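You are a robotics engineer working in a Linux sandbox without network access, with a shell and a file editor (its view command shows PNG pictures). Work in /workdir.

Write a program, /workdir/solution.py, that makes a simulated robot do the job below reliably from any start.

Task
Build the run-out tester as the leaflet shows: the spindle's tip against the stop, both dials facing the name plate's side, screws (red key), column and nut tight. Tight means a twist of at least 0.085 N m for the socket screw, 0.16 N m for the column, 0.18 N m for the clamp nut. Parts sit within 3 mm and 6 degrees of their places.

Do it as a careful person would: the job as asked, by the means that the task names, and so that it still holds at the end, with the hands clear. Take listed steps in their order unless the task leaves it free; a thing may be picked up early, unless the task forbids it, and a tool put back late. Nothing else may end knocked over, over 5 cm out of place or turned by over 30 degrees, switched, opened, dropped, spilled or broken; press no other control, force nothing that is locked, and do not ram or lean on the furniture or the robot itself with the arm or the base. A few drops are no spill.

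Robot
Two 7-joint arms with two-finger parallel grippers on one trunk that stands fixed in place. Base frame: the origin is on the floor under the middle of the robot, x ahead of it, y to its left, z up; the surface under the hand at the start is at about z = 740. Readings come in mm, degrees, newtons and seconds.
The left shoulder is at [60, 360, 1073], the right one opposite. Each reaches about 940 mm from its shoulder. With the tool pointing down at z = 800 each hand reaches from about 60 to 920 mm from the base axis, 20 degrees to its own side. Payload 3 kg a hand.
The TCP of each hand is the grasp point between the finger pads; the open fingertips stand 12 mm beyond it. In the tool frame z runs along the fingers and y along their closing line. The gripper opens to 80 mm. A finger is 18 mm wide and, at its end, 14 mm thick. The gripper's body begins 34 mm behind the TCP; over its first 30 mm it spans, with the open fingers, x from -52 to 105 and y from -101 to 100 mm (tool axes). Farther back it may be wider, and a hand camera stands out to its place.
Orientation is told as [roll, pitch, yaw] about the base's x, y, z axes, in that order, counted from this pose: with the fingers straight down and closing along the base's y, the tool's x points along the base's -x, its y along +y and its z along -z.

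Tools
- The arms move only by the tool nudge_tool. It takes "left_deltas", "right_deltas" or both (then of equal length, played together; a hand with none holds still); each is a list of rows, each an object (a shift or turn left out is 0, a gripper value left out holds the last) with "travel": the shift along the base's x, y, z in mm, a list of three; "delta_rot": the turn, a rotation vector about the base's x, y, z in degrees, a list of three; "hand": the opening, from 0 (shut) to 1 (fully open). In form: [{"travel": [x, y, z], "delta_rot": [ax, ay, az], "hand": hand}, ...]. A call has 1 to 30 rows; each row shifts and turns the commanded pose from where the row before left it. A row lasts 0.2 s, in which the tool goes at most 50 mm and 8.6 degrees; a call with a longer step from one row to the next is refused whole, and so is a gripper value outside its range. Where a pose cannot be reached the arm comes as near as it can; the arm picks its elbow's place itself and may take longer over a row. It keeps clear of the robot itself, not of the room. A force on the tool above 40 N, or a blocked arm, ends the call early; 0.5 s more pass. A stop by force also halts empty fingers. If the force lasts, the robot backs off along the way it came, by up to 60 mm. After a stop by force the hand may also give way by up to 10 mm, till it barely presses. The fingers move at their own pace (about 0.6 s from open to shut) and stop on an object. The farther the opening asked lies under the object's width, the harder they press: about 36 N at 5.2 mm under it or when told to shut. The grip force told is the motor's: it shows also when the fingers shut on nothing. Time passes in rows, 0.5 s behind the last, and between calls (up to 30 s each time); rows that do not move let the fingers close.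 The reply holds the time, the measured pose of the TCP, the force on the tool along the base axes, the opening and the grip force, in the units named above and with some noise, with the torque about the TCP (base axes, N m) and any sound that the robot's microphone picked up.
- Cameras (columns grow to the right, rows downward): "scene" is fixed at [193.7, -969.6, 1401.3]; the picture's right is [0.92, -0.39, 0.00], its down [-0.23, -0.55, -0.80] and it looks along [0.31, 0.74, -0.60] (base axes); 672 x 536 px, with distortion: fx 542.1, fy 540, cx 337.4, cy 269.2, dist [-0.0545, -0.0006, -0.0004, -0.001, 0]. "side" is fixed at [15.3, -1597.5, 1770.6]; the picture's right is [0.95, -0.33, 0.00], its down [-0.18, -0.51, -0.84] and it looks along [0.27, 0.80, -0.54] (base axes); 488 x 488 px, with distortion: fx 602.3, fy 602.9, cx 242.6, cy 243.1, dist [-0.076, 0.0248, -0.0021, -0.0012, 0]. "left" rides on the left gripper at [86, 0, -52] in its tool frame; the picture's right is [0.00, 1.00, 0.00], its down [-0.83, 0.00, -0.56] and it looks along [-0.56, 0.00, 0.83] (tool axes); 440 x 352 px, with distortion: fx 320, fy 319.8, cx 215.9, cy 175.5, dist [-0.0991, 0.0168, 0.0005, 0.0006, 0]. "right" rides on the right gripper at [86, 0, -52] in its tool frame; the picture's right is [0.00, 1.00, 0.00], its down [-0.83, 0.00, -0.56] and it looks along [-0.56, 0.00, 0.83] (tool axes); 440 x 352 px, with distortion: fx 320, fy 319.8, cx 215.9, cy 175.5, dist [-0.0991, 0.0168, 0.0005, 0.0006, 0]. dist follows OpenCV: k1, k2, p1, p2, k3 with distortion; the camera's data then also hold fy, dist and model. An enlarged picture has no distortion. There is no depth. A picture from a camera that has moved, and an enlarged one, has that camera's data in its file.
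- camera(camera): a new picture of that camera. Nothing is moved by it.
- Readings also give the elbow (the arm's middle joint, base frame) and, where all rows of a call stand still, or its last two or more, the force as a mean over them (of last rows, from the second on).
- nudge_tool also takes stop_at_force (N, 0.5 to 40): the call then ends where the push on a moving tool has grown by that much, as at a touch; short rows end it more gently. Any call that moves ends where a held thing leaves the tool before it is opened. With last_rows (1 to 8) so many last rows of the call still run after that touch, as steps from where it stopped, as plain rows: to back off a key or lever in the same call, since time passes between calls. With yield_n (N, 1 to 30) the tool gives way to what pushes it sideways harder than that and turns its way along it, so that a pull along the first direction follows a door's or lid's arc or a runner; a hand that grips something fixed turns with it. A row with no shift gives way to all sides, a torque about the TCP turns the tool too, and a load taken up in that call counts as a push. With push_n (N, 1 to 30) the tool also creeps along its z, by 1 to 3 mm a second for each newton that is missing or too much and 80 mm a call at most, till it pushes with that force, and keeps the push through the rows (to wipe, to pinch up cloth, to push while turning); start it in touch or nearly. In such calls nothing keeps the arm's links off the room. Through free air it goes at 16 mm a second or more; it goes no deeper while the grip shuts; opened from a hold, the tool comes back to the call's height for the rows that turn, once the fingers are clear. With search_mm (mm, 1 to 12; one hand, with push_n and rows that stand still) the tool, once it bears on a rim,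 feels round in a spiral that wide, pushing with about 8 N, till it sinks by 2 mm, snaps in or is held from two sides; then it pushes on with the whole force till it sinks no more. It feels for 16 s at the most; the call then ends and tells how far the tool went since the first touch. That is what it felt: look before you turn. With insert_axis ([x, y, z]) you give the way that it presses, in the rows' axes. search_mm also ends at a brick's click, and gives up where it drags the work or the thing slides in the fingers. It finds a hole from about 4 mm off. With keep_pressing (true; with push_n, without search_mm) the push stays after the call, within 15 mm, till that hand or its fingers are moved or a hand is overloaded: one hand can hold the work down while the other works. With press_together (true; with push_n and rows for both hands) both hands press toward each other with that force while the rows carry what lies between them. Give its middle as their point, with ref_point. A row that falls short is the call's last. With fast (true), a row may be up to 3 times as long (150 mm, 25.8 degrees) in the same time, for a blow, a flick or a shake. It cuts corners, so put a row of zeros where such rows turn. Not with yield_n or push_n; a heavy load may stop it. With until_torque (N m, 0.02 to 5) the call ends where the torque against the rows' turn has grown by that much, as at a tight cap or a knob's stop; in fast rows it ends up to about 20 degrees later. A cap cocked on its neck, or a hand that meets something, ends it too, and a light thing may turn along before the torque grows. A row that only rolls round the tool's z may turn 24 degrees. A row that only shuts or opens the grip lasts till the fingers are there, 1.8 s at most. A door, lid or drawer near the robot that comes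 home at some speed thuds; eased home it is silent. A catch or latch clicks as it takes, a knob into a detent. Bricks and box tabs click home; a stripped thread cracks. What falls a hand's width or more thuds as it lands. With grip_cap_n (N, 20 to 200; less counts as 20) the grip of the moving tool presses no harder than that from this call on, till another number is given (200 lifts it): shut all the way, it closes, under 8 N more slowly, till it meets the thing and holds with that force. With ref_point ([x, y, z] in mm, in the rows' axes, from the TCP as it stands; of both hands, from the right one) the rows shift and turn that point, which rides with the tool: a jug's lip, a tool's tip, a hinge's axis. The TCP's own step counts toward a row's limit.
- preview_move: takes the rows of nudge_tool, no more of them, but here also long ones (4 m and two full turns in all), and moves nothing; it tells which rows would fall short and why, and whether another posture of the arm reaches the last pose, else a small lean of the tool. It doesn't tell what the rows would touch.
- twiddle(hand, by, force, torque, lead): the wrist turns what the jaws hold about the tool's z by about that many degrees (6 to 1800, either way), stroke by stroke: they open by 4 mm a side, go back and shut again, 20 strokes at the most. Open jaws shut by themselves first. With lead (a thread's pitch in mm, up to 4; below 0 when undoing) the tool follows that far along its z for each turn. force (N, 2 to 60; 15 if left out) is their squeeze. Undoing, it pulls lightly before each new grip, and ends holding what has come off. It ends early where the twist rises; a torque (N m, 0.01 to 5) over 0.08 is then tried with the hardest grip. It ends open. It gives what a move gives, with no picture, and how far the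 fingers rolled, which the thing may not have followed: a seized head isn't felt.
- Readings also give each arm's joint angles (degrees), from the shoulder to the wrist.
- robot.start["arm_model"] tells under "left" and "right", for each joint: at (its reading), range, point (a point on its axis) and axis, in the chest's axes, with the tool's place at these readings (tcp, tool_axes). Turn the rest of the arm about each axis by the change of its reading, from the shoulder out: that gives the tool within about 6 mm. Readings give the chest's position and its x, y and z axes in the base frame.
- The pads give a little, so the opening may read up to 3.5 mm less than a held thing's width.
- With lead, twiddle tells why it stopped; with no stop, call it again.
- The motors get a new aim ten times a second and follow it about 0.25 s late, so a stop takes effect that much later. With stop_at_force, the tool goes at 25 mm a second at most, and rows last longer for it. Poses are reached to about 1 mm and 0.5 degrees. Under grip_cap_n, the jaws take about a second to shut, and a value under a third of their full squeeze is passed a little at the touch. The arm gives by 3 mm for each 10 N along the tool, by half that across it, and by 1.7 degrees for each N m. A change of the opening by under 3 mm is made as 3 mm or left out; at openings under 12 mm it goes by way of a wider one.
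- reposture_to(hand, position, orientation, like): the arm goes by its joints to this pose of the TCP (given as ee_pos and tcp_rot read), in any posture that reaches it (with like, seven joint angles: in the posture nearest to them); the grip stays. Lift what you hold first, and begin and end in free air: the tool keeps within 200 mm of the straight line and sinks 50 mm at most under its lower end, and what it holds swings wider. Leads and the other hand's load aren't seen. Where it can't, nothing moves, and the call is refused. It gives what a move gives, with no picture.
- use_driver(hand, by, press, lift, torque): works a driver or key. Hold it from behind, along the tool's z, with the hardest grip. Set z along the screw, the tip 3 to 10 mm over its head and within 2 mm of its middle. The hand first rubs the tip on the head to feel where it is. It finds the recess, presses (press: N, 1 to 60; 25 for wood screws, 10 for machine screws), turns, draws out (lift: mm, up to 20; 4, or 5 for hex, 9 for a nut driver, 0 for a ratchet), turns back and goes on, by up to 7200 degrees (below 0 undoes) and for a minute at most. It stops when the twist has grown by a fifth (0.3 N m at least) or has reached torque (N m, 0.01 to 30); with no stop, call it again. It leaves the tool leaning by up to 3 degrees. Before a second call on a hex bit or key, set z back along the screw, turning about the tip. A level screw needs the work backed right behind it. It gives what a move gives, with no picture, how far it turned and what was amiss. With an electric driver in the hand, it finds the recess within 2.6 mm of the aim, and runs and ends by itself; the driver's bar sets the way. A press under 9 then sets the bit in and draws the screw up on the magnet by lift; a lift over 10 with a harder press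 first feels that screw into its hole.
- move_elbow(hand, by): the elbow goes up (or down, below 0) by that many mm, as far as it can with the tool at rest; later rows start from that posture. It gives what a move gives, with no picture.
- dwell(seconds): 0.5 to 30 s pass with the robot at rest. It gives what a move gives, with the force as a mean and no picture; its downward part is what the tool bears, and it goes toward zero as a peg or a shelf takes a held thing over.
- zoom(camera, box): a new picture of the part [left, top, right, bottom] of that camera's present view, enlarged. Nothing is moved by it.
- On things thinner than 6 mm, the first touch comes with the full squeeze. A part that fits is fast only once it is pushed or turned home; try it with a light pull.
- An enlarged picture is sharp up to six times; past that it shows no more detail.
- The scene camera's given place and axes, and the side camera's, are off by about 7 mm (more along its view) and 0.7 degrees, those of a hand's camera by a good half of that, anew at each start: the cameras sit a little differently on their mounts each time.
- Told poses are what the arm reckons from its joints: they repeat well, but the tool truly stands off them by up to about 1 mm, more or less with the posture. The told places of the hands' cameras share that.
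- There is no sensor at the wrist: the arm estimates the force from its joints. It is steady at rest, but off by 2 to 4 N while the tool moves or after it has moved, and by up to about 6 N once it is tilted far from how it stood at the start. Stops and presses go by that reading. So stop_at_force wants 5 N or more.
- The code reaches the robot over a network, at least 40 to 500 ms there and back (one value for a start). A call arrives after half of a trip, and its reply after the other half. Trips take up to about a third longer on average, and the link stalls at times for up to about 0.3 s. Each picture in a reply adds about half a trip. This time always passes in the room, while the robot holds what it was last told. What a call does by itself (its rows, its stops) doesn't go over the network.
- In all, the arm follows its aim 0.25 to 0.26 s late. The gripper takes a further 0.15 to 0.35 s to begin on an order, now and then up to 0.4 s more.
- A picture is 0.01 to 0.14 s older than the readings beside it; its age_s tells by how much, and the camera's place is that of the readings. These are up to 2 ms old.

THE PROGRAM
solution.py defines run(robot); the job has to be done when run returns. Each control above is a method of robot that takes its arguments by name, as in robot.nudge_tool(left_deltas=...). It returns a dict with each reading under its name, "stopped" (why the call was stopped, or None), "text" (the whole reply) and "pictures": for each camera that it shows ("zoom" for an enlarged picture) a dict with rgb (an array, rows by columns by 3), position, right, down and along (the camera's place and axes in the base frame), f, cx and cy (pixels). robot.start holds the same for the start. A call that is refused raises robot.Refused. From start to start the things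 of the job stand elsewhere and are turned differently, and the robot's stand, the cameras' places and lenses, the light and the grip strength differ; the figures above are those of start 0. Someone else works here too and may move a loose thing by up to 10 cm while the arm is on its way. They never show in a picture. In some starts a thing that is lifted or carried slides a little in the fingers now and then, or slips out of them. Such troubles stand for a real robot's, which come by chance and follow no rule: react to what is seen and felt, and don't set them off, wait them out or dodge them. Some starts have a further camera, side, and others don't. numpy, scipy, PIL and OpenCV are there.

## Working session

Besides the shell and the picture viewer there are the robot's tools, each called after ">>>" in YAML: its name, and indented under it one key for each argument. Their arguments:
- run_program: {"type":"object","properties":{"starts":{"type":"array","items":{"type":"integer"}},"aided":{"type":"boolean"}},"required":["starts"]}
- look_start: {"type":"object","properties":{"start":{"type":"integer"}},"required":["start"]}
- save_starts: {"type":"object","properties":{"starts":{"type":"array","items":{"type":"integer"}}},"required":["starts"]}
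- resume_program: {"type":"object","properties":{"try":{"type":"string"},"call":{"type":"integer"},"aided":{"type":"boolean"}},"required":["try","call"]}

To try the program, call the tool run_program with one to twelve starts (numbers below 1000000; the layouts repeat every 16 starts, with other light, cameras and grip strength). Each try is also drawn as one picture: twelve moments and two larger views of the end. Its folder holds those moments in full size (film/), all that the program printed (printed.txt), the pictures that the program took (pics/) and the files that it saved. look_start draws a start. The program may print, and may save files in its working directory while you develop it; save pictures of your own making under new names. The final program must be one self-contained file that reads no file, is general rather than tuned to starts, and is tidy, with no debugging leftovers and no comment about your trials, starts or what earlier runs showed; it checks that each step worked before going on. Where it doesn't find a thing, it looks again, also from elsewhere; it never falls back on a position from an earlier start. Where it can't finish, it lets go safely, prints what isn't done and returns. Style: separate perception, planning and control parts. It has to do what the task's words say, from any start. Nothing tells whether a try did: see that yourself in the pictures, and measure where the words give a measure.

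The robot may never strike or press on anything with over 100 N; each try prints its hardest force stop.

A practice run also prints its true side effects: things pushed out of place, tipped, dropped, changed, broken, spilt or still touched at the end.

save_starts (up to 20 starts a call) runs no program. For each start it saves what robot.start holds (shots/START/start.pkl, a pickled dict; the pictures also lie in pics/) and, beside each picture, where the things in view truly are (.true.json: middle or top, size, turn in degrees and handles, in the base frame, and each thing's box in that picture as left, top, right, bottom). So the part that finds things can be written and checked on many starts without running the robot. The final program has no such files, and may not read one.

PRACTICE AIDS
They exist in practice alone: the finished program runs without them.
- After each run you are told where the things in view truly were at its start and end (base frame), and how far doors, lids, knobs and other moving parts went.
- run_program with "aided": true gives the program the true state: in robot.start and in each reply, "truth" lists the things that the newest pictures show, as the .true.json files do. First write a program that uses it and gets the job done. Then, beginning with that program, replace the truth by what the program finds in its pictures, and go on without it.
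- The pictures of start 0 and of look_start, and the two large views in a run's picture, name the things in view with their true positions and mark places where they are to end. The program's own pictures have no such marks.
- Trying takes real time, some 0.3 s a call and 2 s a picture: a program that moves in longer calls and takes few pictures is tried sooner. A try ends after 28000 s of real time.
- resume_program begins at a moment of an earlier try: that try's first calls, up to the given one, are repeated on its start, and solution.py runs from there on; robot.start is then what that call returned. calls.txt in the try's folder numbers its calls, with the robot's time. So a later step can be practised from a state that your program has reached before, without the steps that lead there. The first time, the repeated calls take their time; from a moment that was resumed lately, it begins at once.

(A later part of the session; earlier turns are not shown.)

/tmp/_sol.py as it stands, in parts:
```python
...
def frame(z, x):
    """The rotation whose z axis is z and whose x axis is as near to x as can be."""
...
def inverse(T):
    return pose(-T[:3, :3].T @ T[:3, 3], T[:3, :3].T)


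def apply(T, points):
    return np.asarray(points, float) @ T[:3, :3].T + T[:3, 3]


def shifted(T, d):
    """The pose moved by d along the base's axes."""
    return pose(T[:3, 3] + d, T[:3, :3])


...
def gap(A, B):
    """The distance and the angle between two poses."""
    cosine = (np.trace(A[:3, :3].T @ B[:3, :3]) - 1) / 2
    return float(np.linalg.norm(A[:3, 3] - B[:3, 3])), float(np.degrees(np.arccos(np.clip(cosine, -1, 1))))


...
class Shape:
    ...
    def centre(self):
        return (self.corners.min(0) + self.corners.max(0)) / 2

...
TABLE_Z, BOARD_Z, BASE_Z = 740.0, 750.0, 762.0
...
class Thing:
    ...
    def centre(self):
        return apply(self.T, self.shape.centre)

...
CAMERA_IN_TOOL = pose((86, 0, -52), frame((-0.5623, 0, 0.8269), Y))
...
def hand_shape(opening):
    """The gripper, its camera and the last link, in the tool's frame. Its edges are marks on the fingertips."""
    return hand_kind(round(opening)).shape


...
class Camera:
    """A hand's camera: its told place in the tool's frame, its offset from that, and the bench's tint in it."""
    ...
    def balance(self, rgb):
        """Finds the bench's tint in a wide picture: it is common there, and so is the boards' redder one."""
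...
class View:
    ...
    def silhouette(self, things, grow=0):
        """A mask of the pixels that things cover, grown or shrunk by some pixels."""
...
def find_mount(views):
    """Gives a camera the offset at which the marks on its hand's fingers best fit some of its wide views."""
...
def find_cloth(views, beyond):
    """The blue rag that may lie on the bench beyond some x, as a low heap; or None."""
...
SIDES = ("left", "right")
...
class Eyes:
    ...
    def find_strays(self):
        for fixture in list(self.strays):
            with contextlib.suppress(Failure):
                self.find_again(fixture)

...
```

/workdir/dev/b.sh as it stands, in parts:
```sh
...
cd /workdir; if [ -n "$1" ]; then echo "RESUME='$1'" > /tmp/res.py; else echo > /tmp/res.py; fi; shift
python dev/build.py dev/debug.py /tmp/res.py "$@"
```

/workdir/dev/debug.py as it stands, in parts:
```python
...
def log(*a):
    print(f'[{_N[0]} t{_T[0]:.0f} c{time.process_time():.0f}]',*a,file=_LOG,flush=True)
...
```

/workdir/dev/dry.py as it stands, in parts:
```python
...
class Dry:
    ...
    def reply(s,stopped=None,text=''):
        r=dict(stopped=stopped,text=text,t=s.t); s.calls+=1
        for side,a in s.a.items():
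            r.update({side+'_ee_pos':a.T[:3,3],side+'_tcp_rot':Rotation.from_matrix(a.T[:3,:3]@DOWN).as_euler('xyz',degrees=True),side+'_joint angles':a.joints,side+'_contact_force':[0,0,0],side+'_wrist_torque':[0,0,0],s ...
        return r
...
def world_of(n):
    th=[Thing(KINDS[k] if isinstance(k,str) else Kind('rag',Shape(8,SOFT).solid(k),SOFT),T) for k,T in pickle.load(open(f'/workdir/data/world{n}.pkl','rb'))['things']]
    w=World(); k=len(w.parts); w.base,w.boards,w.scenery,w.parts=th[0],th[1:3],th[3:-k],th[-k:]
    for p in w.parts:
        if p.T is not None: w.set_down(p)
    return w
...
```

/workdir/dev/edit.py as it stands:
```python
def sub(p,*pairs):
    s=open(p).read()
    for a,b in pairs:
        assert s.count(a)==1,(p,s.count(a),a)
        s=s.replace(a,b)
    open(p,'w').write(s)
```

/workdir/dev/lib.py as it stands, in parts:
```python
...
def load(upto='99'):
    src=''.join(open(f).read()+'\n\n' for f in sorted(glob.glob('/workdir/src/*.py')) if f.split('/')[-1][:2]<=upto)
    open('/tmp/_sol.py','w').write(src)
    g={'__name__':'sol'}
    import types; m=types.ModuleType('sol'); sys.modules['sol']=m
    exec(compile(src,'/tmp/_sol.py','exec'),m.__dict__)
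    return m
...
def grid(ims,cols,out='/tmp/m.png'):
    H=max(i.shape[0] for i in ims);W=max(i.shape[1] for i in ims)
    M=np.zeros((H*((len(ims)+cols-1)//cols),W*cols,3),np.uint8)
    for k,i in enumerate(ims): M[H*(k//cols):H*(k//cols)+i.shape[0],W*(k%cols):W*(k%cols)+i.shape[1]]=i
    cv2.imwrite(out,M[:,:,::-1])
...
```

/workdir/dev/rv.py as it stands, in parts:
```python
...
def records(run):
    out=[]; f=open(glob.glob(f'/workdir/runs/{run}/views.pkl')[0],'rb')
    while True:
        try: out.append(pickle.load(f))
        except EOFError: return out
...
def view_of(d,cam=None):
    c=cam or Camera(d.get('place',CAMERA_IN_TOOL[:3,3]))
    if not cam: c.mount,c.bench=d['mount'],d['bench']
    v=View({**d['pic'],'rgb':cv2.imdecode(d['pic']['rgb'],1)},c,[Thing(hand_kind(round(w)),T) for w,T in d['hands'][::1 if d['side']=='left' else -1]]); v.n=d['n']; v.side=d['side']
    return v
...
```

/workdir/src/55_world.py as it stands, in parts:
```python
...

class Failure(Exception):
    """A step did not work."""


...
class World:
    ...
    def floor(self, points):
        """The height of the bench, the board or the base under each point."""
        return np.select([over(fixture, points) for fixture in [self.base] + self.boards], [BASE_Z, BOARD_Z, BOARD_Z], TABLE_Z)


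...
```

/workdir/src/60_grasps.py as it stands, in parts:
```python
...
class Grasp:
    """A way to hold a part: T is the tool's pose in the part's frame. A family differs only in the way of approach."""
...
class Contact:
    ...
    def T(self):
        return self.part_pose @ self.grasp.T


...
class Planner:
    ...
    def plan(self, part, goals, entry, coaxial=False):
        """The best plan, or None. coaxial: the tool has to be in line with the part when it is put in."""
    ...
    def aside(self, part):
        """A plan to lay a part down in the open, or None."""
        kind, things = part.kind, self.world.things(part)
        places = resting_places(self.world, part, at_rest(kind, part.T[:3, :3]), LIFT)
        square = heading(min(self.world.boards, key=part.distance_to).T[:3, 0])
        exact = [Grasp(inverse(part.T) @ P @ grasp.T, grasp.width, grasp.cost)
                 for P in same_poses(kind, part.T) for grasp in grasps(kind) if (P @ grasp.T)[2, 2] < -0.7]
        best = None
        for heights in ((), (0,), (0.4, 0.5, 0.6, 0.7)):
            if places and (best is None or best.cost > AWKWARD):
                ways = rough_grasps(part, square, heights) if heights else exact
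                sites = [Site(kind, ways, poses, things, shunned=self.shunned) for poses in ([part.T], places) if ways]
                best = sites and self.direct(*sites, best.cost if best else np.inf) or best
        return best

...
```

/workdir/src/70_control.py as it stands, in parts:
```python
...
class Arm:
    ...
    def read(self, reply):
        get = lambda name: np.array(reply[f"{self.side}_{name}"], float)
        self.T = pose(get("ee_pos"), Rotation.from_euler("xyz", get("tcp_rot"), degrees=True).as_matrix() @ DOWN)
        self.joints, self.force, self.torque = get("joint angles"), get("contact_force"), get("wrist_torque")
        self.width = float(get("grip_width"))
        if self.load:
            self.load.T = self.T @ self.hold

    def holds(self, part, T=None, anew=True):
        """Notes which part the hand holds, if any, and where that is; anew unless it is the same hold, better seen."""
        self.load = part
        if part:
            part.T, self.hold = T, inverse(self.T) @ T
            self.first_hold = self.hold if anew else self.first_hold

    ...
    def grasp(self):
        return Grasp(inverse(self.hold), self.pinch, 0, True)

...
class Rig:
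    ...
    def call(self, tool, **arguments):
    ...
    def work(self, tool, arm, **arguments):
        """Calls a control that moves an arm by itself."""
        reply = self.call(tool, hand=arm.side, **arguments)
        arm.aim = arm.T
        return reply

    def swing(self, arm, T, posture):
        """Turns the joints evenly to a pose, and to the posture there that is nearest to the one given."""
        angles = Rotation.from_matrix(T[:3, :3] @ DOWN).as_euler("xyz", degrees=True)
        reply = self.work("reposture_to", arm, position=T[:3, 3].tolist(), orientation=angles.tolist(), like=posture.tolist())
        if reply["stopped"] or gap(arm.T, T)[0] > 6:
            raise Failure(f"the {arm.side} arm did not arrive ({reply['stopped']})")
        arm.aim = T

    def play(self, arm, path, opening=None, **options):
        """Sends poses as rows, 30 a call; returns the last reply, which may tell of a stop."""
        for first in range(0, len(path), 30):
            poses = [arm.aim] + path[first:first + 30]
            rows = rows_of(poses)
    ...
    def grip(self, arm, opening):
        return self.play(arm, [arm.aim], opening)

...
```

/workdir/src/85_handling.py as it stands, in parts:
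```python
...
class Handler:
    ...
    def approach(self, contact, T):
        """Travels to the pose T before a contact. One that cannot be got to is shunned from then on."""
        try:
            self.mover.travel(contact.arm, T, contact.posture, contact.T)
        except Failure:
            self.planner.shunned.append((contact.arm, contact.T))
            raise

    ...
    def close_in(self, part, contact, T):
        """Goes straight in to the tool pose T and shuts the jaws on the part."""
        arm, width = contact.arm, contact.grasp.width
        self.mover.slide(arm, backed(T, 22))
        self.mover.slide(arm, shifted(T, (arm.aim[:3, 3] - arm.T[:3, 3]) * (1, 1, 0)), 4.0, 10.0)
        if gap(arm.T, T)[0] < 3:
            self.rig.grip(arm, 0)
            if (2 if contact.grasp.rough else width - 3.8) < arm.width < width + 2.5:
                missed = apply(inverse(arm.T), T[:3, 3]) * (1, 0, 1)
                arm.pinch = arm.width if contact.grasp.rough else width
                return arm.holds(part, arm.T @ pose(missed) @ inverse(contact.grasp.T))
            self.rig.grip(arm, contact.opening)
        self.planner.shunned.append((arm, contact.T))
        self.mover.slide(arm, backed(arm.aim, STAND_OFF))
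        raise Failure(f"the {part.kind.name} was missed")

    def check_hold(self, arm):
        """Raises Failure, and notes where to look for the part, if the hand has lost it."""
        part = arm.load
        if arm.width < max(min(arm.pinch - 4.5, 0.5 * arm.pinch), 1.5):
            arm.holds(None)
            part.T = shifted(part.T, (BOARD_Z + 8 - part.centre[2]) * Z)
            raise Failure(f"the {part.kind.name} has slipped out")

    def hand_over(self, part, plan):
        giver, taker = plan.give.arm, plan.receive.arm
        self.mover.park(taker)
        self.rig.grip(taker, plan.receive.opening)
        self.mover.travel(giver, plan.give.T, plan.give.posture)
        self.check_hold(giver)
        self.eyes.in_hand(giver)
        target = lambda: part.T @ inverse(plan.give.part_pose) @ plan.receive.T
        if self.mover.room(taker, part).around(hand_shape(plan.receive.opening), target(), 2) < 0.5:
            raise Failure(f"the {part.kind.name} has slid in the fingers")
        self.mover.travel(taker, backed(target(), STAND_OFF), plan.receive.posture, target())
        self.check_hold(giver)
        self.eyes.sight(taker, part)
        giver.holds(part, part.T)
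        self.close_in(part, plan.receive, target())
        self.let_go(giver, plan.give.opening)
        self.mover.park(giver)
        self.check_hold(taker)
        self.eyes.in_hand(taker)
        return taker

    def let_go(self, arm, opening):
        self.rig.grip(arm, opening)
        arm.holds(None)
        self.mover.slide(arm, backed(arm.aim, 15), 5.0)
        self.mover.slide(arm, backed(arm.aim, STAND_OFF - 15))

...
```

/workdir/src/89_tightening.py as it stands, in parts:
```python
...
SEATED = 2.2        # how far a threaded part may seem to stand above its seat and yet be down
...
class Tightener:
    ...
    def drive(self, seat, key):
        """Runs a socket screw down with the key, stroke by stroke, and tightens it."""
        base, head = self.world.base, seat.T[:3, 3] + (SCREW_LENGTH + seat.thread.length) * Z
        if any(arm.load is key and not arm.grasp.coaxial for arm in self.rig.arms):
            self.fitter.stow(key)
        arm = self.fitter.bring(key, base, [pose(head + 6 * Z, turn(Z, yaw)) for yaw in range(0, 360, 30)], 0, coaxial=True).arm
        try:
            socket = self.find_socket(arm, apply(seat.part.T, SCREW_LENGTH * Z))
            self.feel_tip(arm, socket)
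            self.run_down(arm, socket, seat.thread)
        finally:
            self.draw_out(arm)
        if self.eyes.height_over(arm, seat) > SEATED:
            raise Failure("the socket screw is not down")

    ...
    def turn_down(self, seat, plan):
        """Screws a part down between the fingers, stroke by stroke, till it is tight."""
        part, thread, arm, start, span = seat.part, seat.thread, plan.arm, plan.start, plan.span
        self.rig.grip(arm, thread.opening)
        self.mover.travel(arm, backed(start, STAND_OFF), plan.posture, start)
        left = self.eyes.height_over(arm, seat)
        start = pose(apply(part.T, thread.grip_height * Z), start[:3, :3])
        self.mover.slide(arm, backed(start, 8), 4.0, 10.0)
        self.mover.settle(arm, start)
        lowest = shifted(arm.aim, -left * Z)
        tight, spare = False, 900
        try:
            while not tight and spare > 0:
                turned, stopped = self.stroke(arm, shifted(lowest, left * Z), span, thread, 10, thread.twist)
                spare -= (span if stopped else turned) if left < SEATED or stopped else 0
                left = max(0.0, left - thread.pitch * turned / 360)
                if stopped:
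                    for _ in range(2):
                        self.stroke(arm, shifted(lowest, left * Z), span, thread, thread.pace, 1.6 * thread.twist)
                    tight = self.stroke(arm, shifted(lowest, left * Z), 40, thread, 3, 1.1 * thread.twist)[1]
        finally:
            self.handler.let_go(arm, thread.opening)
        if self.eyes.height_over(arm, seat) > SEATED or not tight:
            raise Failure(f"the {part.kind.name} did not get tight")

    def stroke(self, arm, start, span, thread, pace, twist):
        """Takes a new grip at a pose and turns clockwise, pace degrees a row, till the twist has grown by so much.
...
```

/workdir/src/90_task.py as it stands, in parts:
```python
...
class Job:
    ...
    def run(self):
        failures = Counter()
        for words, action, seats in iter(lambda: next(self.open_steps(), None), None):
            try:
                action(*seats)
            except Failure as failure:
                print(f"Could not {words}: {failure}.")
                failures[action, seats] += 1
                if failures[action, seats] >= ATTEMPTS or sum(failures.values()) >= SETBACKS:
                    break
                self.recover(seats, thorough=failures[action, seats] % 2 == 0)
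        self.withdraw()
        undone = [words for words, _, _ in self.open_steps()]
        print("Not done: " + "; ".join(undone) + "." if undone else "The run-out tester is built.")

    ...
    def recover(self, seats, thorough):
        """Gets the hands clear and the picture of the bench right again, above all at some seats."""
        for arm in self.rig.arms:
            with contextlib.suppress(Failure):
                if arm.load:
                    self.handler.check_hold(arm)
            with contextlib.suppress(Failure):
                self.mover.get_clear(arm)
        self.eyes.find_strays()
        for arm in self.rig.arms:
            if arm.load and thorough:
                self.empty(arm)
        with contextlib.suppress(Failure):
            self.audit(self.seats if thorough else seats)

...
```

```bash
cd /workdir && grep -h "gripped" runs/03[28]_*/log.txt | sed -E 's/.*missed \[ *([-0-9.]+) +([-0-9.]+) +([-0-9.]+) *\].*/\3/' | sort -n | uniq -c | tr '\n' ';' | tr -s ' '; echo; grep -A3 -h "left the tool" runs/03[128]_*/log.txt | cut -c1-330 | sed 's/stops so far.*N//' | head -90
```

```text
 1 -0.9; 1 -0.6; 6 -0.5; 6 -0.4; 18 -0.3; 13 -0.2; 27 -0.1; 7 -0.; 16 0.; 33 0.1; 30 0.2; 27 0.3; 14 0.4; 10 0.5; 11 0.6; 1 0.7; 8 0.8; 6 0.9; 1 1.; 1 1.1; 4 1.2; 2 1.3; 4 1.4; 1 1.5; 1 1.7; 1 2.2; 1 2.3; 1 2.4; 1 2.7; 1 3.;
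[773 t1518 c104]     reposture_to r 0 {} F [0.3, 0.9, 0.0] Tz 0.13 w 0.0 z 903.0 yaw 80 :: heard: thud | stopped (right hand): the held thing left the tool; 
[773 t1518 c104]   ! travel the right arm did not arrive (stopped (right hand): the held thing left the tool; the commanded pose is now the measured one)
[773 t1518 c104]   ! put the right arm did not arrive (stopped (right hand): the held thing left the tool; the commanded pose is now the measured one)
[773 t1518 c104] ===== put gauge arm 60min
[775 t1519 c104] refit gauge 0.46 [0. 0. 0.] [0. 0. 0.]
[778 t1524 c105] confirm gauge arm True 1.52 None [436.5, -211.9, 766.1] z[-0.0, -0.0, 1.0] yaw174
--
[114 t212 c50]     reposture_to l 0 {} F [0.0, -3.1, -2.1] Tz 0.19 w 0.0 z 854.2 yaw -75 :: heard: thud | stopped (left hand): the held thing left the tool; 
[114 t212 c50]   ! travel the left arm did not arrive (stopped (left hand): the held thing left the tool; the commanded pose is now the measured one)
[114 t212 c50]   ! put the left arm did not arrive (stopped (left hand): the held thing left the tool; the commanded pose is now the measured one)
[114 t212 c50] ===== put socket screw 8min
[116 t215 c50] refit vee b 0.42 [0. 0. 0.] [0. 0. 0.]
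[119 t220 c50] confirm socket screw True 0.98 None [351.1, 288.4, 754.2] z[-0.56, 0.82, 0.13] yaw-10
--
[514 t1620 c87]     nudge_tool l 3 {} F [-0.9, -1.4, -2.4] Tz -0.27 w 0.0 z 803.1 yaw -87 :: stopped in row 3 (left hand): the held thing left the tool; 
[514 t1620 c87]   ! put the spindle has slipped out
[514 t1620 c87] ===== put spindle 73min
[516 t1621 c87] refit vee b 0.41 [0. 0. 0.] [0. 0. 0.]
--
[335 t850 c72]     use_driver r 0 {'hand': 'right', 'by': 3600, 'press': 10, 'lift': 5, 'torque': 0.255} F [-1.3, -0.8, 0.5] Tz 0.1 w 0.0 z 898.0 yaw -143 :: stopped: the held thing left the tool;  | turned: 0.0
[336 t852 c72]   ! finish the key has slipped out
[340 t858 c72] refit base 0.54 [ 0.3 -0.9 -0.8] [-0.25  0.13  0.12]
[340 t858 c72] shows socket screw True 0.71
--
[348 t1089 c74]     reposture_to r 0 {} F [0.3, 0.7, 0.1] Tz -0.1 w 0.0 z 947.0 yaw 46 :: stopped (right hand): the held thing left the tool; 
[348 t1089 c74]   ! travel the right arm did not arrive (stopped (right hand): the held thing left the tool; the commanded pose is now the measured one)
[348 t1089 c74]   ! finish the right arm did not arrive (stopped (right hand): the held thing left the tool; the commanded pose is now the measured one)
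[351 t1091 c74] refit base 0.42 [ 0.2 -0.6  0.2] [-0.05 -0.13 -0.17]
[351 t1091 c74] shows socket screw True 0.64
[354 t1094 c74] refit base 0.37 [ 0.4  0.2 -0.3] [-0.02  0.05  0.01]
--
[82 t155 c45]     nudge_tool l 6 {} F [-1.6, 0.3, -1.6] Tz -0.02 w 20.0 z 817.0 yaw 3 :: stopped in row 4 (left hand): the held thing left the tool; 
[83 t155 c46] in_hand 0.14 [0.0, 0.0, -0.0] [0. 0. 0.]
[87 t162 c46]   ! put the vee block has slipped out
[87 t162 c46] ===== put vee block 6min
--
[147 t276 c70]     nudge_tool l 3 {} F [1.7, 3.1, -0.1] Tz -0.12 w 0.0 z 792.2 yaw -119 :: stopped in row 3 (left hand): the held thing left the tool; 
[147 t276 c70]   ! put the socket screw has slipped out
[147 t276 c70] ===== put socket screw 9min
[149 t277 c71] refit vee b 0.40 [0. 0. 0.] [0. 0. 0.]
--
[687 t1180 c132]     nudge_tool l 1 {} F [0.3, 1.4, -0.2] Tz -0.13 w 40.5 z 1263.4 yaw -51 :: stopped in row 1 (right hand): the held thing left the tool; 
[690 t1186 c132]   ! put the sleeve has slipped out
[690 t1186 c132] ===== put sleeve 46min
[692 t1189 c132] refit base 0.43 [0. 0. 0.] [0. 0. 0.]
--
[926 t1560 c184]     nudge_tool r 4 {} F [1.8, -0.1, 0.7] Tz -0.08 w 0.0 z 894.6 yaw 15 :: stopped in row 4 (right hand): the held thing left the tool; 
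[926 t1560 c184]   ! follow the right arm did not arrive
[926 t1560 c184]   ! travel the right arm did not arrive
[926 t1560 c184]   ! put the right arm did not arrive
--
[1210 t2056 c207]     reposture_to r 0 {} F [2.8, 0.7, 1.9] Tz 0.07 w 0.0 z 943.6 yaw 108 :: heard: thud, thud |  | stopped (right hand): the held thing left the tool; 
[1210 t2056 c207]   ! travel the right arm did not arrive (stopped (right hand): the held thing left the tool; the commanded pose is now the measured one)
[1210 t2056 c207]   ! put the right arm did not arrive (stopped (right hand): the held thing left the tool; the commanded pose is now the measured one)
[1210 t2056 c207] ===== put dial 84min
[1211 t2058 c207]     reposture_to r 0 {} F [2.8, -1.7, -0.2] Tz 0.12 w 0.0 z 901.2 yaw 120 :: 
[1212 t2058 c207] refit gauge 0.49 [0. 0. 0.] [0. 0. 0.]
--
[53 t110 c55]     reposture_to l 0 {} F [-1.1, -1.6, 1.1] Tz -0.04 w 0.0 z 864.7 yaw -20 :: heard: thud | stopped (left hand): the held thing left the tool; 
[53 t110 c55]   ! travel the left arm did not arrive (stopped (left hand): the held thing left the tool; the commanded pose is now the measured one)
[53 t110 c55]   ! put the left arm did not arrive (stopped (left hand): the held thing left the tool; the commanded pose is now the measured one)
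[53 t110 c55] ===== put vee block 5min
[55 t112 c56] refit vee b 0.25 [0. 0. 0.] [0. 0. 0.]
[58 t117 c56] confirm vee block True 0.95 None [388.5, 191.5, 767.0] z[-0.0, -0.0, 1.0] yaw56
--
[68 t134 c56]     nudge_tool l 6 {} F [-0.6, 1.0, -0.7] Tz -0.07 w 0.0 z 847.0 yaw 56 :: stopped in row 6 (left hand): the held thing left the tool; 
[68 t134 c56]   ! put the vee block has slipped out
[68 t134 c56] ===== put vee block 5min
[72 t137 c57] refit vee b 0.39 [0. 0. 0.] [0. 0. 0.]
--
[576 t818 c114]     nudge_tool r 3 {} F [1.2, 0.1, -2.2] Tz -0.41 w 0.0 z 857.4 yaw 57 :: stopped in row 2 (right hand): the held thing left the tool; 
[576 t818 c114]   ! follow the right arm did not arrive
[576 t818 c114]   ! travel the right arm did not arrive
[576 t818 c114]   ! put the right arm did not arrive
--
[332 t567 c79]     nudge_tool r 16 {} F [1.2, 0.9, 0.4] Tz -0.05 w 0.0 z 899.2 yaw 144 ::  | stopped in row 13 (right hand): the held thing left the tool; 
[333 t569 c79]     nudge_tool r 5 {'stop_at_force': 12.0} F [2.0, 0.5, -0.6] Tz -0.06 w 0.0 z 917.6 yaw 144 :: heard: thud | 
[333 t569 c79]   ! finish the key has slipped out
[334 t572 c79]     reposture_to r 0 {} F [2.4, 1.4, -0.2] Tz 0.01 w 0.0 z 1263.9 yaw 88 :: 
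```

```bash
cd /workdir && python - <<'E'
import sys; sys.path.insert(0,'dev')
from lib import *
ims=[]
for n in (0,1,2,3,4,5,6,7,8,9,10,11):
    f=glob.glob(f'shots/{n}/pics/*scene.png')[0]
    ims.append(cv2.resize(cv2.imread(f)[:,:,::-1],(420,335),interpolation=cv2.INTER_AREA))
grid(ims,4)
E
```

```text
(no output)
```

View /tmp/m.png

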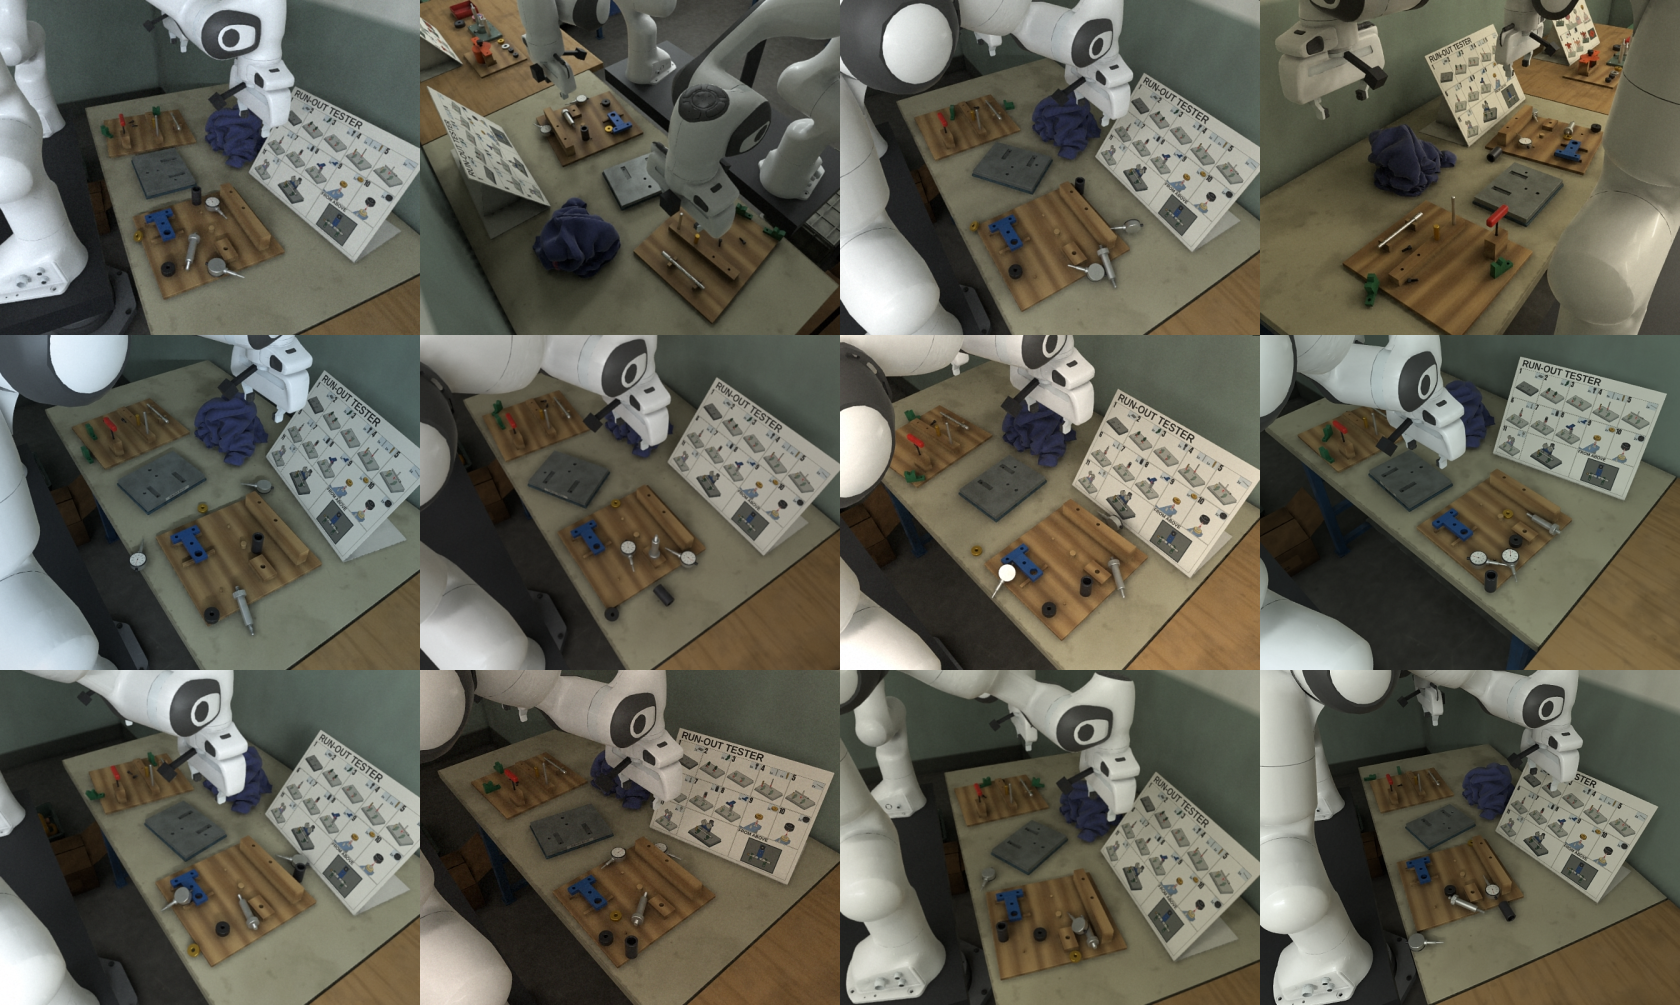

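```bash
cd /workdir && cat dev/edit.py dev/dry.py && grep -n "check_hold\|suppress(Failure)\|except Failure" src/* | wc -l && grep -n "family" src/* && cat src/00_head.py
```

```text
def sub(p,*pairs):
    s=open(p).read()
    for a,b in pairs:
        assert s.count(a)==1,(p,s.count(a),a)
        s=s.replace(a,b)
    open(p,'w').write(s)
"""Dry robot: kinematics only; perception is taken as right."""
import sys,time,types,os,traceback; sys.path.insert(0,'/workdir/dev'); from lib import *
S=load(); import sol; from sol import *
KINDS={k.name:k for k in PARTS+(BASE,VEE_BOARD,GAUGE_BOARD,LEAFLET)}
VERB=int(os.environ.get('V',0))
class Dry:
    class Refused(Exception): pass
    def __init__(s,n):
        s.start=dict(survey(n)['start']); 
        if 'pictures' not in s.start or 'left' not in s.start['pictures']: s.start['pictures']={}
        s.arms=None; s.t=0; s.calls=0; s.pics=0; s.repost=0; s.bad=[]
        for side in SIDES:
            T=pose(s.start[side+'_ee_pos'],DOWN); s.start['pictures'][side]=dict(position=apply(T,CAMERA_IN_TOOL[:3,3]))
        s.a={side:Arm(side,s.start) for side in SIDES}; s.meet=None
    def reply(s,stopped=None,text=''):
        r=dict(stopped=stopped,text=text,t=s.t); s.calls+=1
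        for side,a in s.a.items():
            r.update({side+'_ee_pos':a.T[:3,3],side+'_tcp_rot':Rotation.from_matrix(a.T[:3,:3]@DOWN).as_euler('xyz',degrees=True),side+'_joint angles':a.joints,side+'_contact_force':[0,0,0],side+'_wrist_torque':[0,0,0],side+'_grip_width':a.width,side+'_mean force':[0,0,0]})
        return r
    def nudge_tool(s,ref_point=None,**k):
        side='left' if 'left_deltas' in k else 'right'; a=s.a[side]
        assert len(k[side+'_deltas'])<=30
        if 'until_torque' in k and getattr(s,'free',999)==0: return s.reply('torque')
        for row in k[side+'_deltas']:
            rv=np.array(row.get('delta_rot',[0,0,0.])); assert np.linalg.norm(row.get('travel',0))<=50.001 and (np.linalg.norm(rv)<=(25.8 if k.get('fast') else 8.6) or np.linalg.norm(np.cross(rv,a.T[:3,2]))<.3 and np.linalg.norm(rv)<=24),row
            a.T=pose(a.T[:3,3]+row.get('travel',0),Rotation.from_rotvec(rv,degrees=True).as_matrix()@a.T[:3,:3]); s.t+=.2
            (a.joints,),(left,)=a.chain.follow(a.joints[None],a.T,5)
            if left>3: s.bad.append(f'short {left:.0f}')
            if 'hand' in row: a.width=80*row['hand'] or s.meet or 0.
        s.t+=.8
        if 'until_torque' in k:
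            s.free=getattr(s,'free',999)-sum(np.linalg.norm(r['delta_rot']) for r in k[side+'_deltas'])
            if s.free<0: s.free=0; return s.reply('torque')
        return s.reply()
    def move_elbow(s,hand,by):
        a=s.a[hand]; a.joints=a.chain.follow(a.chain.follow(a.joints[None],a.T,12,ease=1.0)[0],a.T)[0][0]; s.t+=2; return s.reply()
    def use_driver(s,**k): s.t+=100; return s.reply('the twist has grown')
    def preview_move(s,**k): s.calls+=1; return dict(text='every row is in reach')
    def reposture_to(s,hand,position,orientation,like):
        a=s.a[hand]; p0=a.T[:3,3]; a.T=pose(position,Rotation.from_euler('xyz',orientation,degrees=True).as_matrix()@DOWN); q=a.chain.follow(np.array([like]),a.T,8)[0][0]; s.t+=.9+max(np.abs(q-a.joints).max()/40,np.linalg.norm(p0-position)/300); a.joints=q; s.repost+=1; return s.reply()
def world_of(n):
    th=[Thing(KINDS[k] if isinstance(k,str) else Kind('rag',Shape(8,SOFT).solid(k),SOFT),T) for k,T in pickle.load(open(f'/workdir/data/world{n}.pkl','rb'))['things']]
    w=World(); k=len(w.parts); w.base,w.boards,w.scenery,w.parts=th[0],th[1:3],th[3:-k],th[-k:]
    for p in w.parts:
        if p.T is not None: w.set_down(p)
    return w
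def _view(s,arm,points=None): s.rig.robot.pics+=1; return types.SimpleNamespace(eye=apply(arm.T,CAMERA_IN_TOOL[:3,3]))
def _confirm(s,part,point=None):
    arm=s.arm_for(part.centre); vs=[]
    for _ in range(2): s.go_and_see(arm,apply(part.T,some(part.shape.spots[0],40)),210+.4*part.shape.radius,vs,(part,)); vs.append(s.view(arm))
    s.world.set_down(part); part.score=1; return True
Eyes.view=_view; Eyes.confirm=_confirm; Eyes.sight=lambda s,a,p:None; Eyes.in_hand=lambda s,a,v=None:None; Eyes.refit=lambda s,f,v,**k:None; Eyes.track=lambda s,v:None
Eyes.offset=lambda s,t,v,p:0*Z
_ci=Handler.close_in
def ci(s,part,c,T): s.rig.robot.meet=c.grasp.width; return _ci(s,part,c,T)
Handler.close_in=ci
def d(c): return f"{c.arm.side[0]} w{c.grasp.width:.0f} o{c.opening:.0f} lean{angle_between(c.T[:3,2],-Z):.0f} c{c.cost:.1f}"
def pl(p): return 'None' if p is None else f"{p.cost:.1f} {d(p.take)} | {d(p.put)}"+(f" HO lean{angle_between(p.give.T[:3,2],-Z):.0f}" if p.give else '')
NOTES=[]
def wrap(cls,name,after):
    f=getattr(cls,name)
    def g(s,*a,**k):
        t=time.time(); r=f(s,*a,**k); after(r,time.time()-t,*a); return r
    setattr(cls,name,g)
wrap(Planner,'plan',lambda r,t,part,*a: (VERB or r is None or r.cost>float(os.environ.get('C',6))) and NOTES.append(f'plan {part.kind.name} tilt{angle_between(part.T[:3,2],Z):.0f} {t:.0f}s '+pl(r)))
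wrap(Planner,'aside',lambda r,t,part,*a: NOTES.append(f'aside {part.kind.name} {t:.0f}s '+pl(r)+(' rough' if r and r.take.grasp.rough else '')))
wrap(Planner,'pass_on',lambda r,t,*a: NOTES.append('pass_on '+pl(r)))

def _ho(s,arm,seat):
    h=seat.thread.length if not getattr(seat,'seen',0) and seat.by_hand else 0; seat.seen=1; seat.part.T=s.world.base.T@shifted(seat.T,h*Z); s.rig.robot.free=h/seat.thread.pitch*360; s.rig.robot.meet=seat.thread.width; return h
Eyes.height_over=_ho; Eyes.shows=lambda s,p,v,l:True
def _sock(s,arm,near): e=apply(arm.T,CAMERA_IN_TOOL[:3,3]); s.rig.robot.pics+=1; return (e,near-e),7
Eyes.socket=_sock
def _feel(s,arm,socket): s.rig.robot.free=2000
Tightener.feel_tip=_feel
_fa=Fitter.fingers_at
def fa(s,p): s.rig.robot.meet=0; return _fa(s,p)
Fitter.fingers_at=fa
wrap(Planner,'steadied_strokes',lambda r,t,*a: NOTES.append(f'steady {t:.0f}s '+(f'{r.arm.side} {r.span} {r.helper.arm.side} lean{angle_between(r.helper.T[:3,2],-Z):.0f} c{r.helper.cost:.1f} camz{r.helper.T[2,0]:.1f}' if r else 'NONE')))
wrap(Tightener,'turn_down',lambda r,t,seat,p: (VERB or p.span<75) and NOTES.append(f'strokes {seat.kind.name} {p.arm.side} {p.span}'))
def setup(n):
    robot=Dry(n); job=Job(robot); w=world_of(n); vars(job.world).update(vars(w)); job.surveyed=True
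    key=job.key; key.T=job.world.holders(KEY)[0]
    return robot,job
if __name__=='__main__':
  for n in map(int,sys.argv[1:]):
    robot,job=setup(n); t0=time.time(); print('== layout',n,flush=True); w=job.world; fails=Counter()
    for words,action,args in iter(lambda: next(job.open_steps(),None),None):
        try:
            if words.startswith('put in') and all(p.T is None for p in w.loose(args[0].kind)): fails[action,args]=9; raise Failure('missing')
            action(*args)
        except Failure as e:
            NOTES.append(f'FAIL {words}: {e} @'+'>'.join(x.name for x in traceback.extract_tb(e.__traceback__)[2:] if x.name not in ('g','ci')))
            fails[action,args]+=1
            if sum(fails.values())>5: print(NOTES[-1],'GIVE UP'); break
            if fails[action,args]<3: job.recover(args,fails[action,args]%2==0)
            else:
                for a in job.rig.arms: a.holds(None)
                if words.startswith('put in'): p=w.loose(args[0].kind)[0]; p.T=w.base.T@args[0].loose; job.note(args[0],p)
                elif args: args[0].finished=True
                else: job.key_out=False; job.key.T=w.holders(KEY)[0]; job.inspected|=words.startswith('check')
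        for x in NOTES+robot.bad[:1]: print('  ',x,flush=True)
        NOTES.clear(); robot.bad.clear()
    job.withdraw()
    print(f'   sim {robot.t:.0f}s calls {robot.calls} pics {robot.pics} repost {robot.repost} cpu {time.time()-t0:.0f}',flush=True)
23
src/60_grasps.py:42:    """A way to hold a part: T is the tool's pose in the part's frame. A family differs only in the way of approach."""
src/60_grasps.py:47:    family: tuple = ()
src/60_grasps.py:64:                            family=(point, width, x, z)) for x, z, extra in PAD_SPOTS]
src/60_grasps.py:348:        """The best few contacts of each family at a site, with their costs; the grasp's own counts by weight."""
src/60_grasps.py:354:            if taken[grasp.family] < 8:
src/60_grasps.py:357:                taken[grasp.family] += bool(contacts)
"""Builds the run-out tester with two arms and their hand cameras."""

import contextlib
import itertools
from collections import Counter
from dataclasses import dataclass, field, replace
from functools import cached_property, lru_cache

import cv2
import numpy as np
from scipy.spatial import ConvexHull, cKDTree
from scipy.spatial.transform import Rotation
```

```bash
cd /workdir && cp -r src /tmp/src_before && python - <<'E'
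import sys,re; sys.path.insert(0,'dev')
from edit import sub
sub('src/55_world.py',('''class Failure(Exception):
    """A step did not work."""
''','''class Setback(Exception):
    """A step has to be begun again."""


class Slip(Setback):
    """A hand has lost its part."""


class Failure(Setback):
    """Something did not work; there may be another way."""
'''))
sub('src/70_control.py',('''        reply = self.call(tool, hand=arm.side, **arguments)
        arm.aim = arm.T
        return reply
''','''        reply = self.call(tool, hand=arm.side, **arguments)
        arm.aim = arm.T
        self.check_holds(reply)
        return reply

    def check_holds(self, reply):
        """Raises Slip if a hand's jaws have shut past its part, which is then taken to lie below."""
        if "left the tool" in (reply["stopped"] or ""):
            self.call("dwell", seconds=1.0)
        for arm in self.arms:
            part = arm.load
            if part and arm.width < max(min(arm.pinch - 4.5, 0.5 * arm.pinch), 1.5):
                arm.holds(None)
                part.T = shifted(part.T, (BOARD_Z + 8 - part.centre[2]) * Z)
                raise Slip(f"the {part.kind.name} has slipped out")
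'''),('''                arm.aim = arm.T
            if reply["stopped"]:
''','''                arm.aim = arm.T
            self.check_holds(reply)
            if reply["stopped"]:
'''))
s=open('src/85_handling.py').read()
a=s.index('    def check_hold(self, arm):'); b=s.index('    def hand_over')
s=s[:a]+s[b:]
s=re.sub(r' +self\.check_hold\(\w+\)\n','',s)
open('src/85_handling.py','w').write(s)
for f in ('src/88_fitting.py','src/89_tightening.py'):
    s=re.sub(r' +self\.handler\.check_hold\(\w+\)\n','',open(f).read()); open(f,'w').write(s)
sub('src/85_handling.py',('''        self.rig.grip(arm, opening)
        arm.holds(None)
''','''        arm.holds(None)
        self.rig.grip(arm, opening)
'''),('''        if gap(arm.T, T)[0] < 3:
            self.rig.grip(arm, 0)
''','''        tips = apply(arm.T, hand_shape(arm.width).corners)
        deep_enough = contact.grasp.spot + (T - arm.T)[:3, 3] @ T[:3, 2] < 10.6 or (tips[:, 2] - self.world.floor(tips)).min() < 2
        if gap(arm.T, T)[0] < 3 and deep_enough:
            self.rig.grip(arm, 0)
'''))
sub('src/60_grasps.py',('''    """A way to hold a part: T is the tool's pose in the part's frame. A family differs only in the way of approach."""
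''','''    """A way to hold a part: T is the tool's pose in the part's frame, spot how far out on the pads the part is.

    The grasps of a family differ only in the way of approach."""
'''),('''    family: tuple = ()
''','''    spot: float = 0.0
    family: tuple = ()
'''),('''                            family=(point, width, x, z))''','''                            spot=z, family=(point, width, x, z))'''),
('''        exact = [Grasp(inverse(part.T) @ P @ grasp.T, grasp.width, grasp.cost)
''','''        exact = [replace(grasp, T=inverse(part.T) @ P @ grasp.T)
'''))
sub('src/90_task.py',('except Failure as failure:\n                print(f"Could not {words}: {failure}.")','except Setback as setback:\n                print(f"Could not {words}: {setback}.")'),
('''            with contextlib.suppress(Failure):
                if arm.load:
                    self.handler.check_hold(arm)
''',''),('''        self.eyes.find_strays()
''','''        with contextlib.suppress(Setback):
            self.eyes.find_strays()
'''))
s=open('src/90_task.py').read().replace('suppress(Failure)','suppress(Setback)'); open('src/90_task.py','w').write(s)
s=open('src/89_tightening.py').read()
a=s.index('        tight, spare = False, 900'); b=s.index('        finally:\n            self.handler.let_go')
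s=s[:a]+'''
        def stops(count, degrees, span, pace, twist):
            """Whether, within so many degrees, the twist ends so many strokes in a row early."""
            nonlocal left
            streak = 0
            while streak < count and degrees > 0:
                turned, stopped = self.stroke(arm, shifted(lowest, left * Z), span, thread, pace if left < SEATED else 10, twist)
                streak = streak + 1 if stopped and turned < 45 else 0
                left, degrees = max(0.0, left - thread.pitch * turned / 360), degrees - turned
            return streak == count

        try:
            tight = stops(3, 360 * (thread.length + 2.5) / thread.pitch, plan.span, thread.pace, 1.6 * thread.twist) or \\
                stops(2, 400, 40, 3, thread.twist)
'''+s[b:]
s=s.replace('''stroke by stroke, till it is tight."""
        part, thread, arm, start, span = seat.part, seat.thread, plan.arm, plan.start, plan.span
''','''stroke by stroke, till it is tight.

        The arm's own friction can stop a stroke, so it takes several stops in a row. Weak fingers slip under the
        twist that is tried first; they make more turns than the thread has, and then try the least twist slowly."""
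        part, thread, arm, start = seat.part, seat.thread, plan.arm, plan.start
''')
open('src/89_tightening.py','w').write(s)
sub('dev/debug.py',("        except Failure as e:\n            log('  !',name,e)","        except Setback as e:\n            log('  !',name,e)"))
E
grep -n "check_hold" src/*; diff /tmp/src_before/85_handling.py src/85_handling.py | head -70; grep -n "def find_cloth" -A16 src/40_search.py | head -3; ls data; cat dev/par.sh
```

```text
src/70_control.py:75:        self.check_holds(reply)
src/70_control.py:78:    def check_holds(self, reply):
src/70_control.py:112:            self.check_holds(reply)
82d81
<         self.check_hold(arm)
91c90,92
<         if gap(arm.T, T)[0] < 3:
---
>         tips = apply(arm.T, hand_shape(arm.width).corners)
>         deep_enough = contact.grasp.spot + (T - arm.T)[:3, 3] @ T[:3, 2] < 10.6 or (tips[:, 2] - self.world.floor(tips)).min() < 2
>         if gap(arm.T, T)[0] < 3 and deep_enough:
102,109d102
<     def check_hold(self, arm):
<         """Raises Failure, and notes where to look for the part, if the hand has lost it."""
<         part = arm.load
<         if arm.width < max(min(arm.pinch - 4.5, 0.5 * arm.pinch), 1.5):
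<             arm.holds(None)
<             part.T = shifted(part.T, (BOARD_Z + 8 - part.centre[2]) * Z)
<             raise Failure(f"the {part.kind.name} has slipped out")
< 
115d107
<         self.check_hold(giver)
121d112
<         self.check_hold(giver)
127d117
<         self.check_hold(taker)
132d121
<         self.rig.grip(arm, opening)
133a123
>         self.rig.grip(arm, opening)
144:def find_cloth(views, beyond):
145-    """The blue rag that may lie on the bench beyond some x, as a low heap; or None."""
146-    res = 6.0
fix0.pkl
fix1.pkl
fix10.pkl
fix11.pkl
fix12.pkl
fix13.pkl
fix14.pkl
fix15.pkl
fix2.pkl
fix3.pkl
fix4.pkl
fix5.pkl
fix6.pkl
fix7.pkl
fix8.pkl
fix9.pkl
world0.pkl
world1.pkl
world10.pkl
world11.pkl
world12.pkl
world13.pkl
world14.pkl
world15.pkl
world2.pkl
world3.pkl
world4.pkl
world5.pkl
world6.pkl
world7.pkl
world8.pkl
world9.pkl
#!/bin/bash
# par.sh script args...: runs half of the args on each cpu
export OMP_NUM_THREADS=1 OPENBLAS_NUM_THREADS=1
s=$1; shift; a=("$@"); h=$(( (${#a[@]}+1)/2 ))
python $s "${a[@]:0:$h}" > /tmp/o1 2>&1 &
python $s "${a[@]:$h}" > /tmp/o2 2>&1
wait; cat /tmp/o1 /tmp/o2
```

```bash
cd /workdir && cat > dev/t_rag.py <<'E'
import sys; sys.path.insert(0,'/workdir/dev'); from rv import *
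import sol
def first(run,k=4):
    out=[]; f=open(f'/workdir/runs/{run}/views.pkl','rb')
    return [pickle.load(f) for _ in range(k)]
def views_of(run):
    R=first(run,5); cams={}
    for s in SIDES:
        cams[s]=Camera([r for r in R if r['side']==s][0].get('place',CAMERA_IN_TOOL[:3,3]))
    vs=[view_of(r,cams[r['side']]) for r in R[:4]]
    for v in vs[:2]: v.camera.balance(v.rgb)
    for c in cams.values(): find_mount([v for v in vs if v.camera is c])
    return vs,world_of(R[4])
if __name__=='__main__':
    ims=[]
    for run in sys.argv[1:]:
        vs,w=views_of(run)
        rag=find_cloth(vs,min(b.centre[0] for b in w.boards)+60)
        for v in (vs[0],vs[2]):
            im=np.clip(v.rgb*1.5,0,255).astype(np.uint8)
            if rag:
                m=v.silhouette([rag]); im[m^cv2.erode(m.astype(np.uint8),np.ones((3,3))).astype(bool)]=(255,0,0)
            im=cv2.resize(im,(330,264),interpolation=cv2.INTER_AREA); cv2.putText(im,run[-2:],(3,14),0,0.5,(255,255,0)); ims.append(im)
    grid(ims,6)
E
python dev/t_rag.py 038_start91 032_start69 030_start53 038_start83 038_start84 038_start86 031_start55 031_start56 031_start57 038_start90 031_start60 038_start93
```

```text
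(no output)
```

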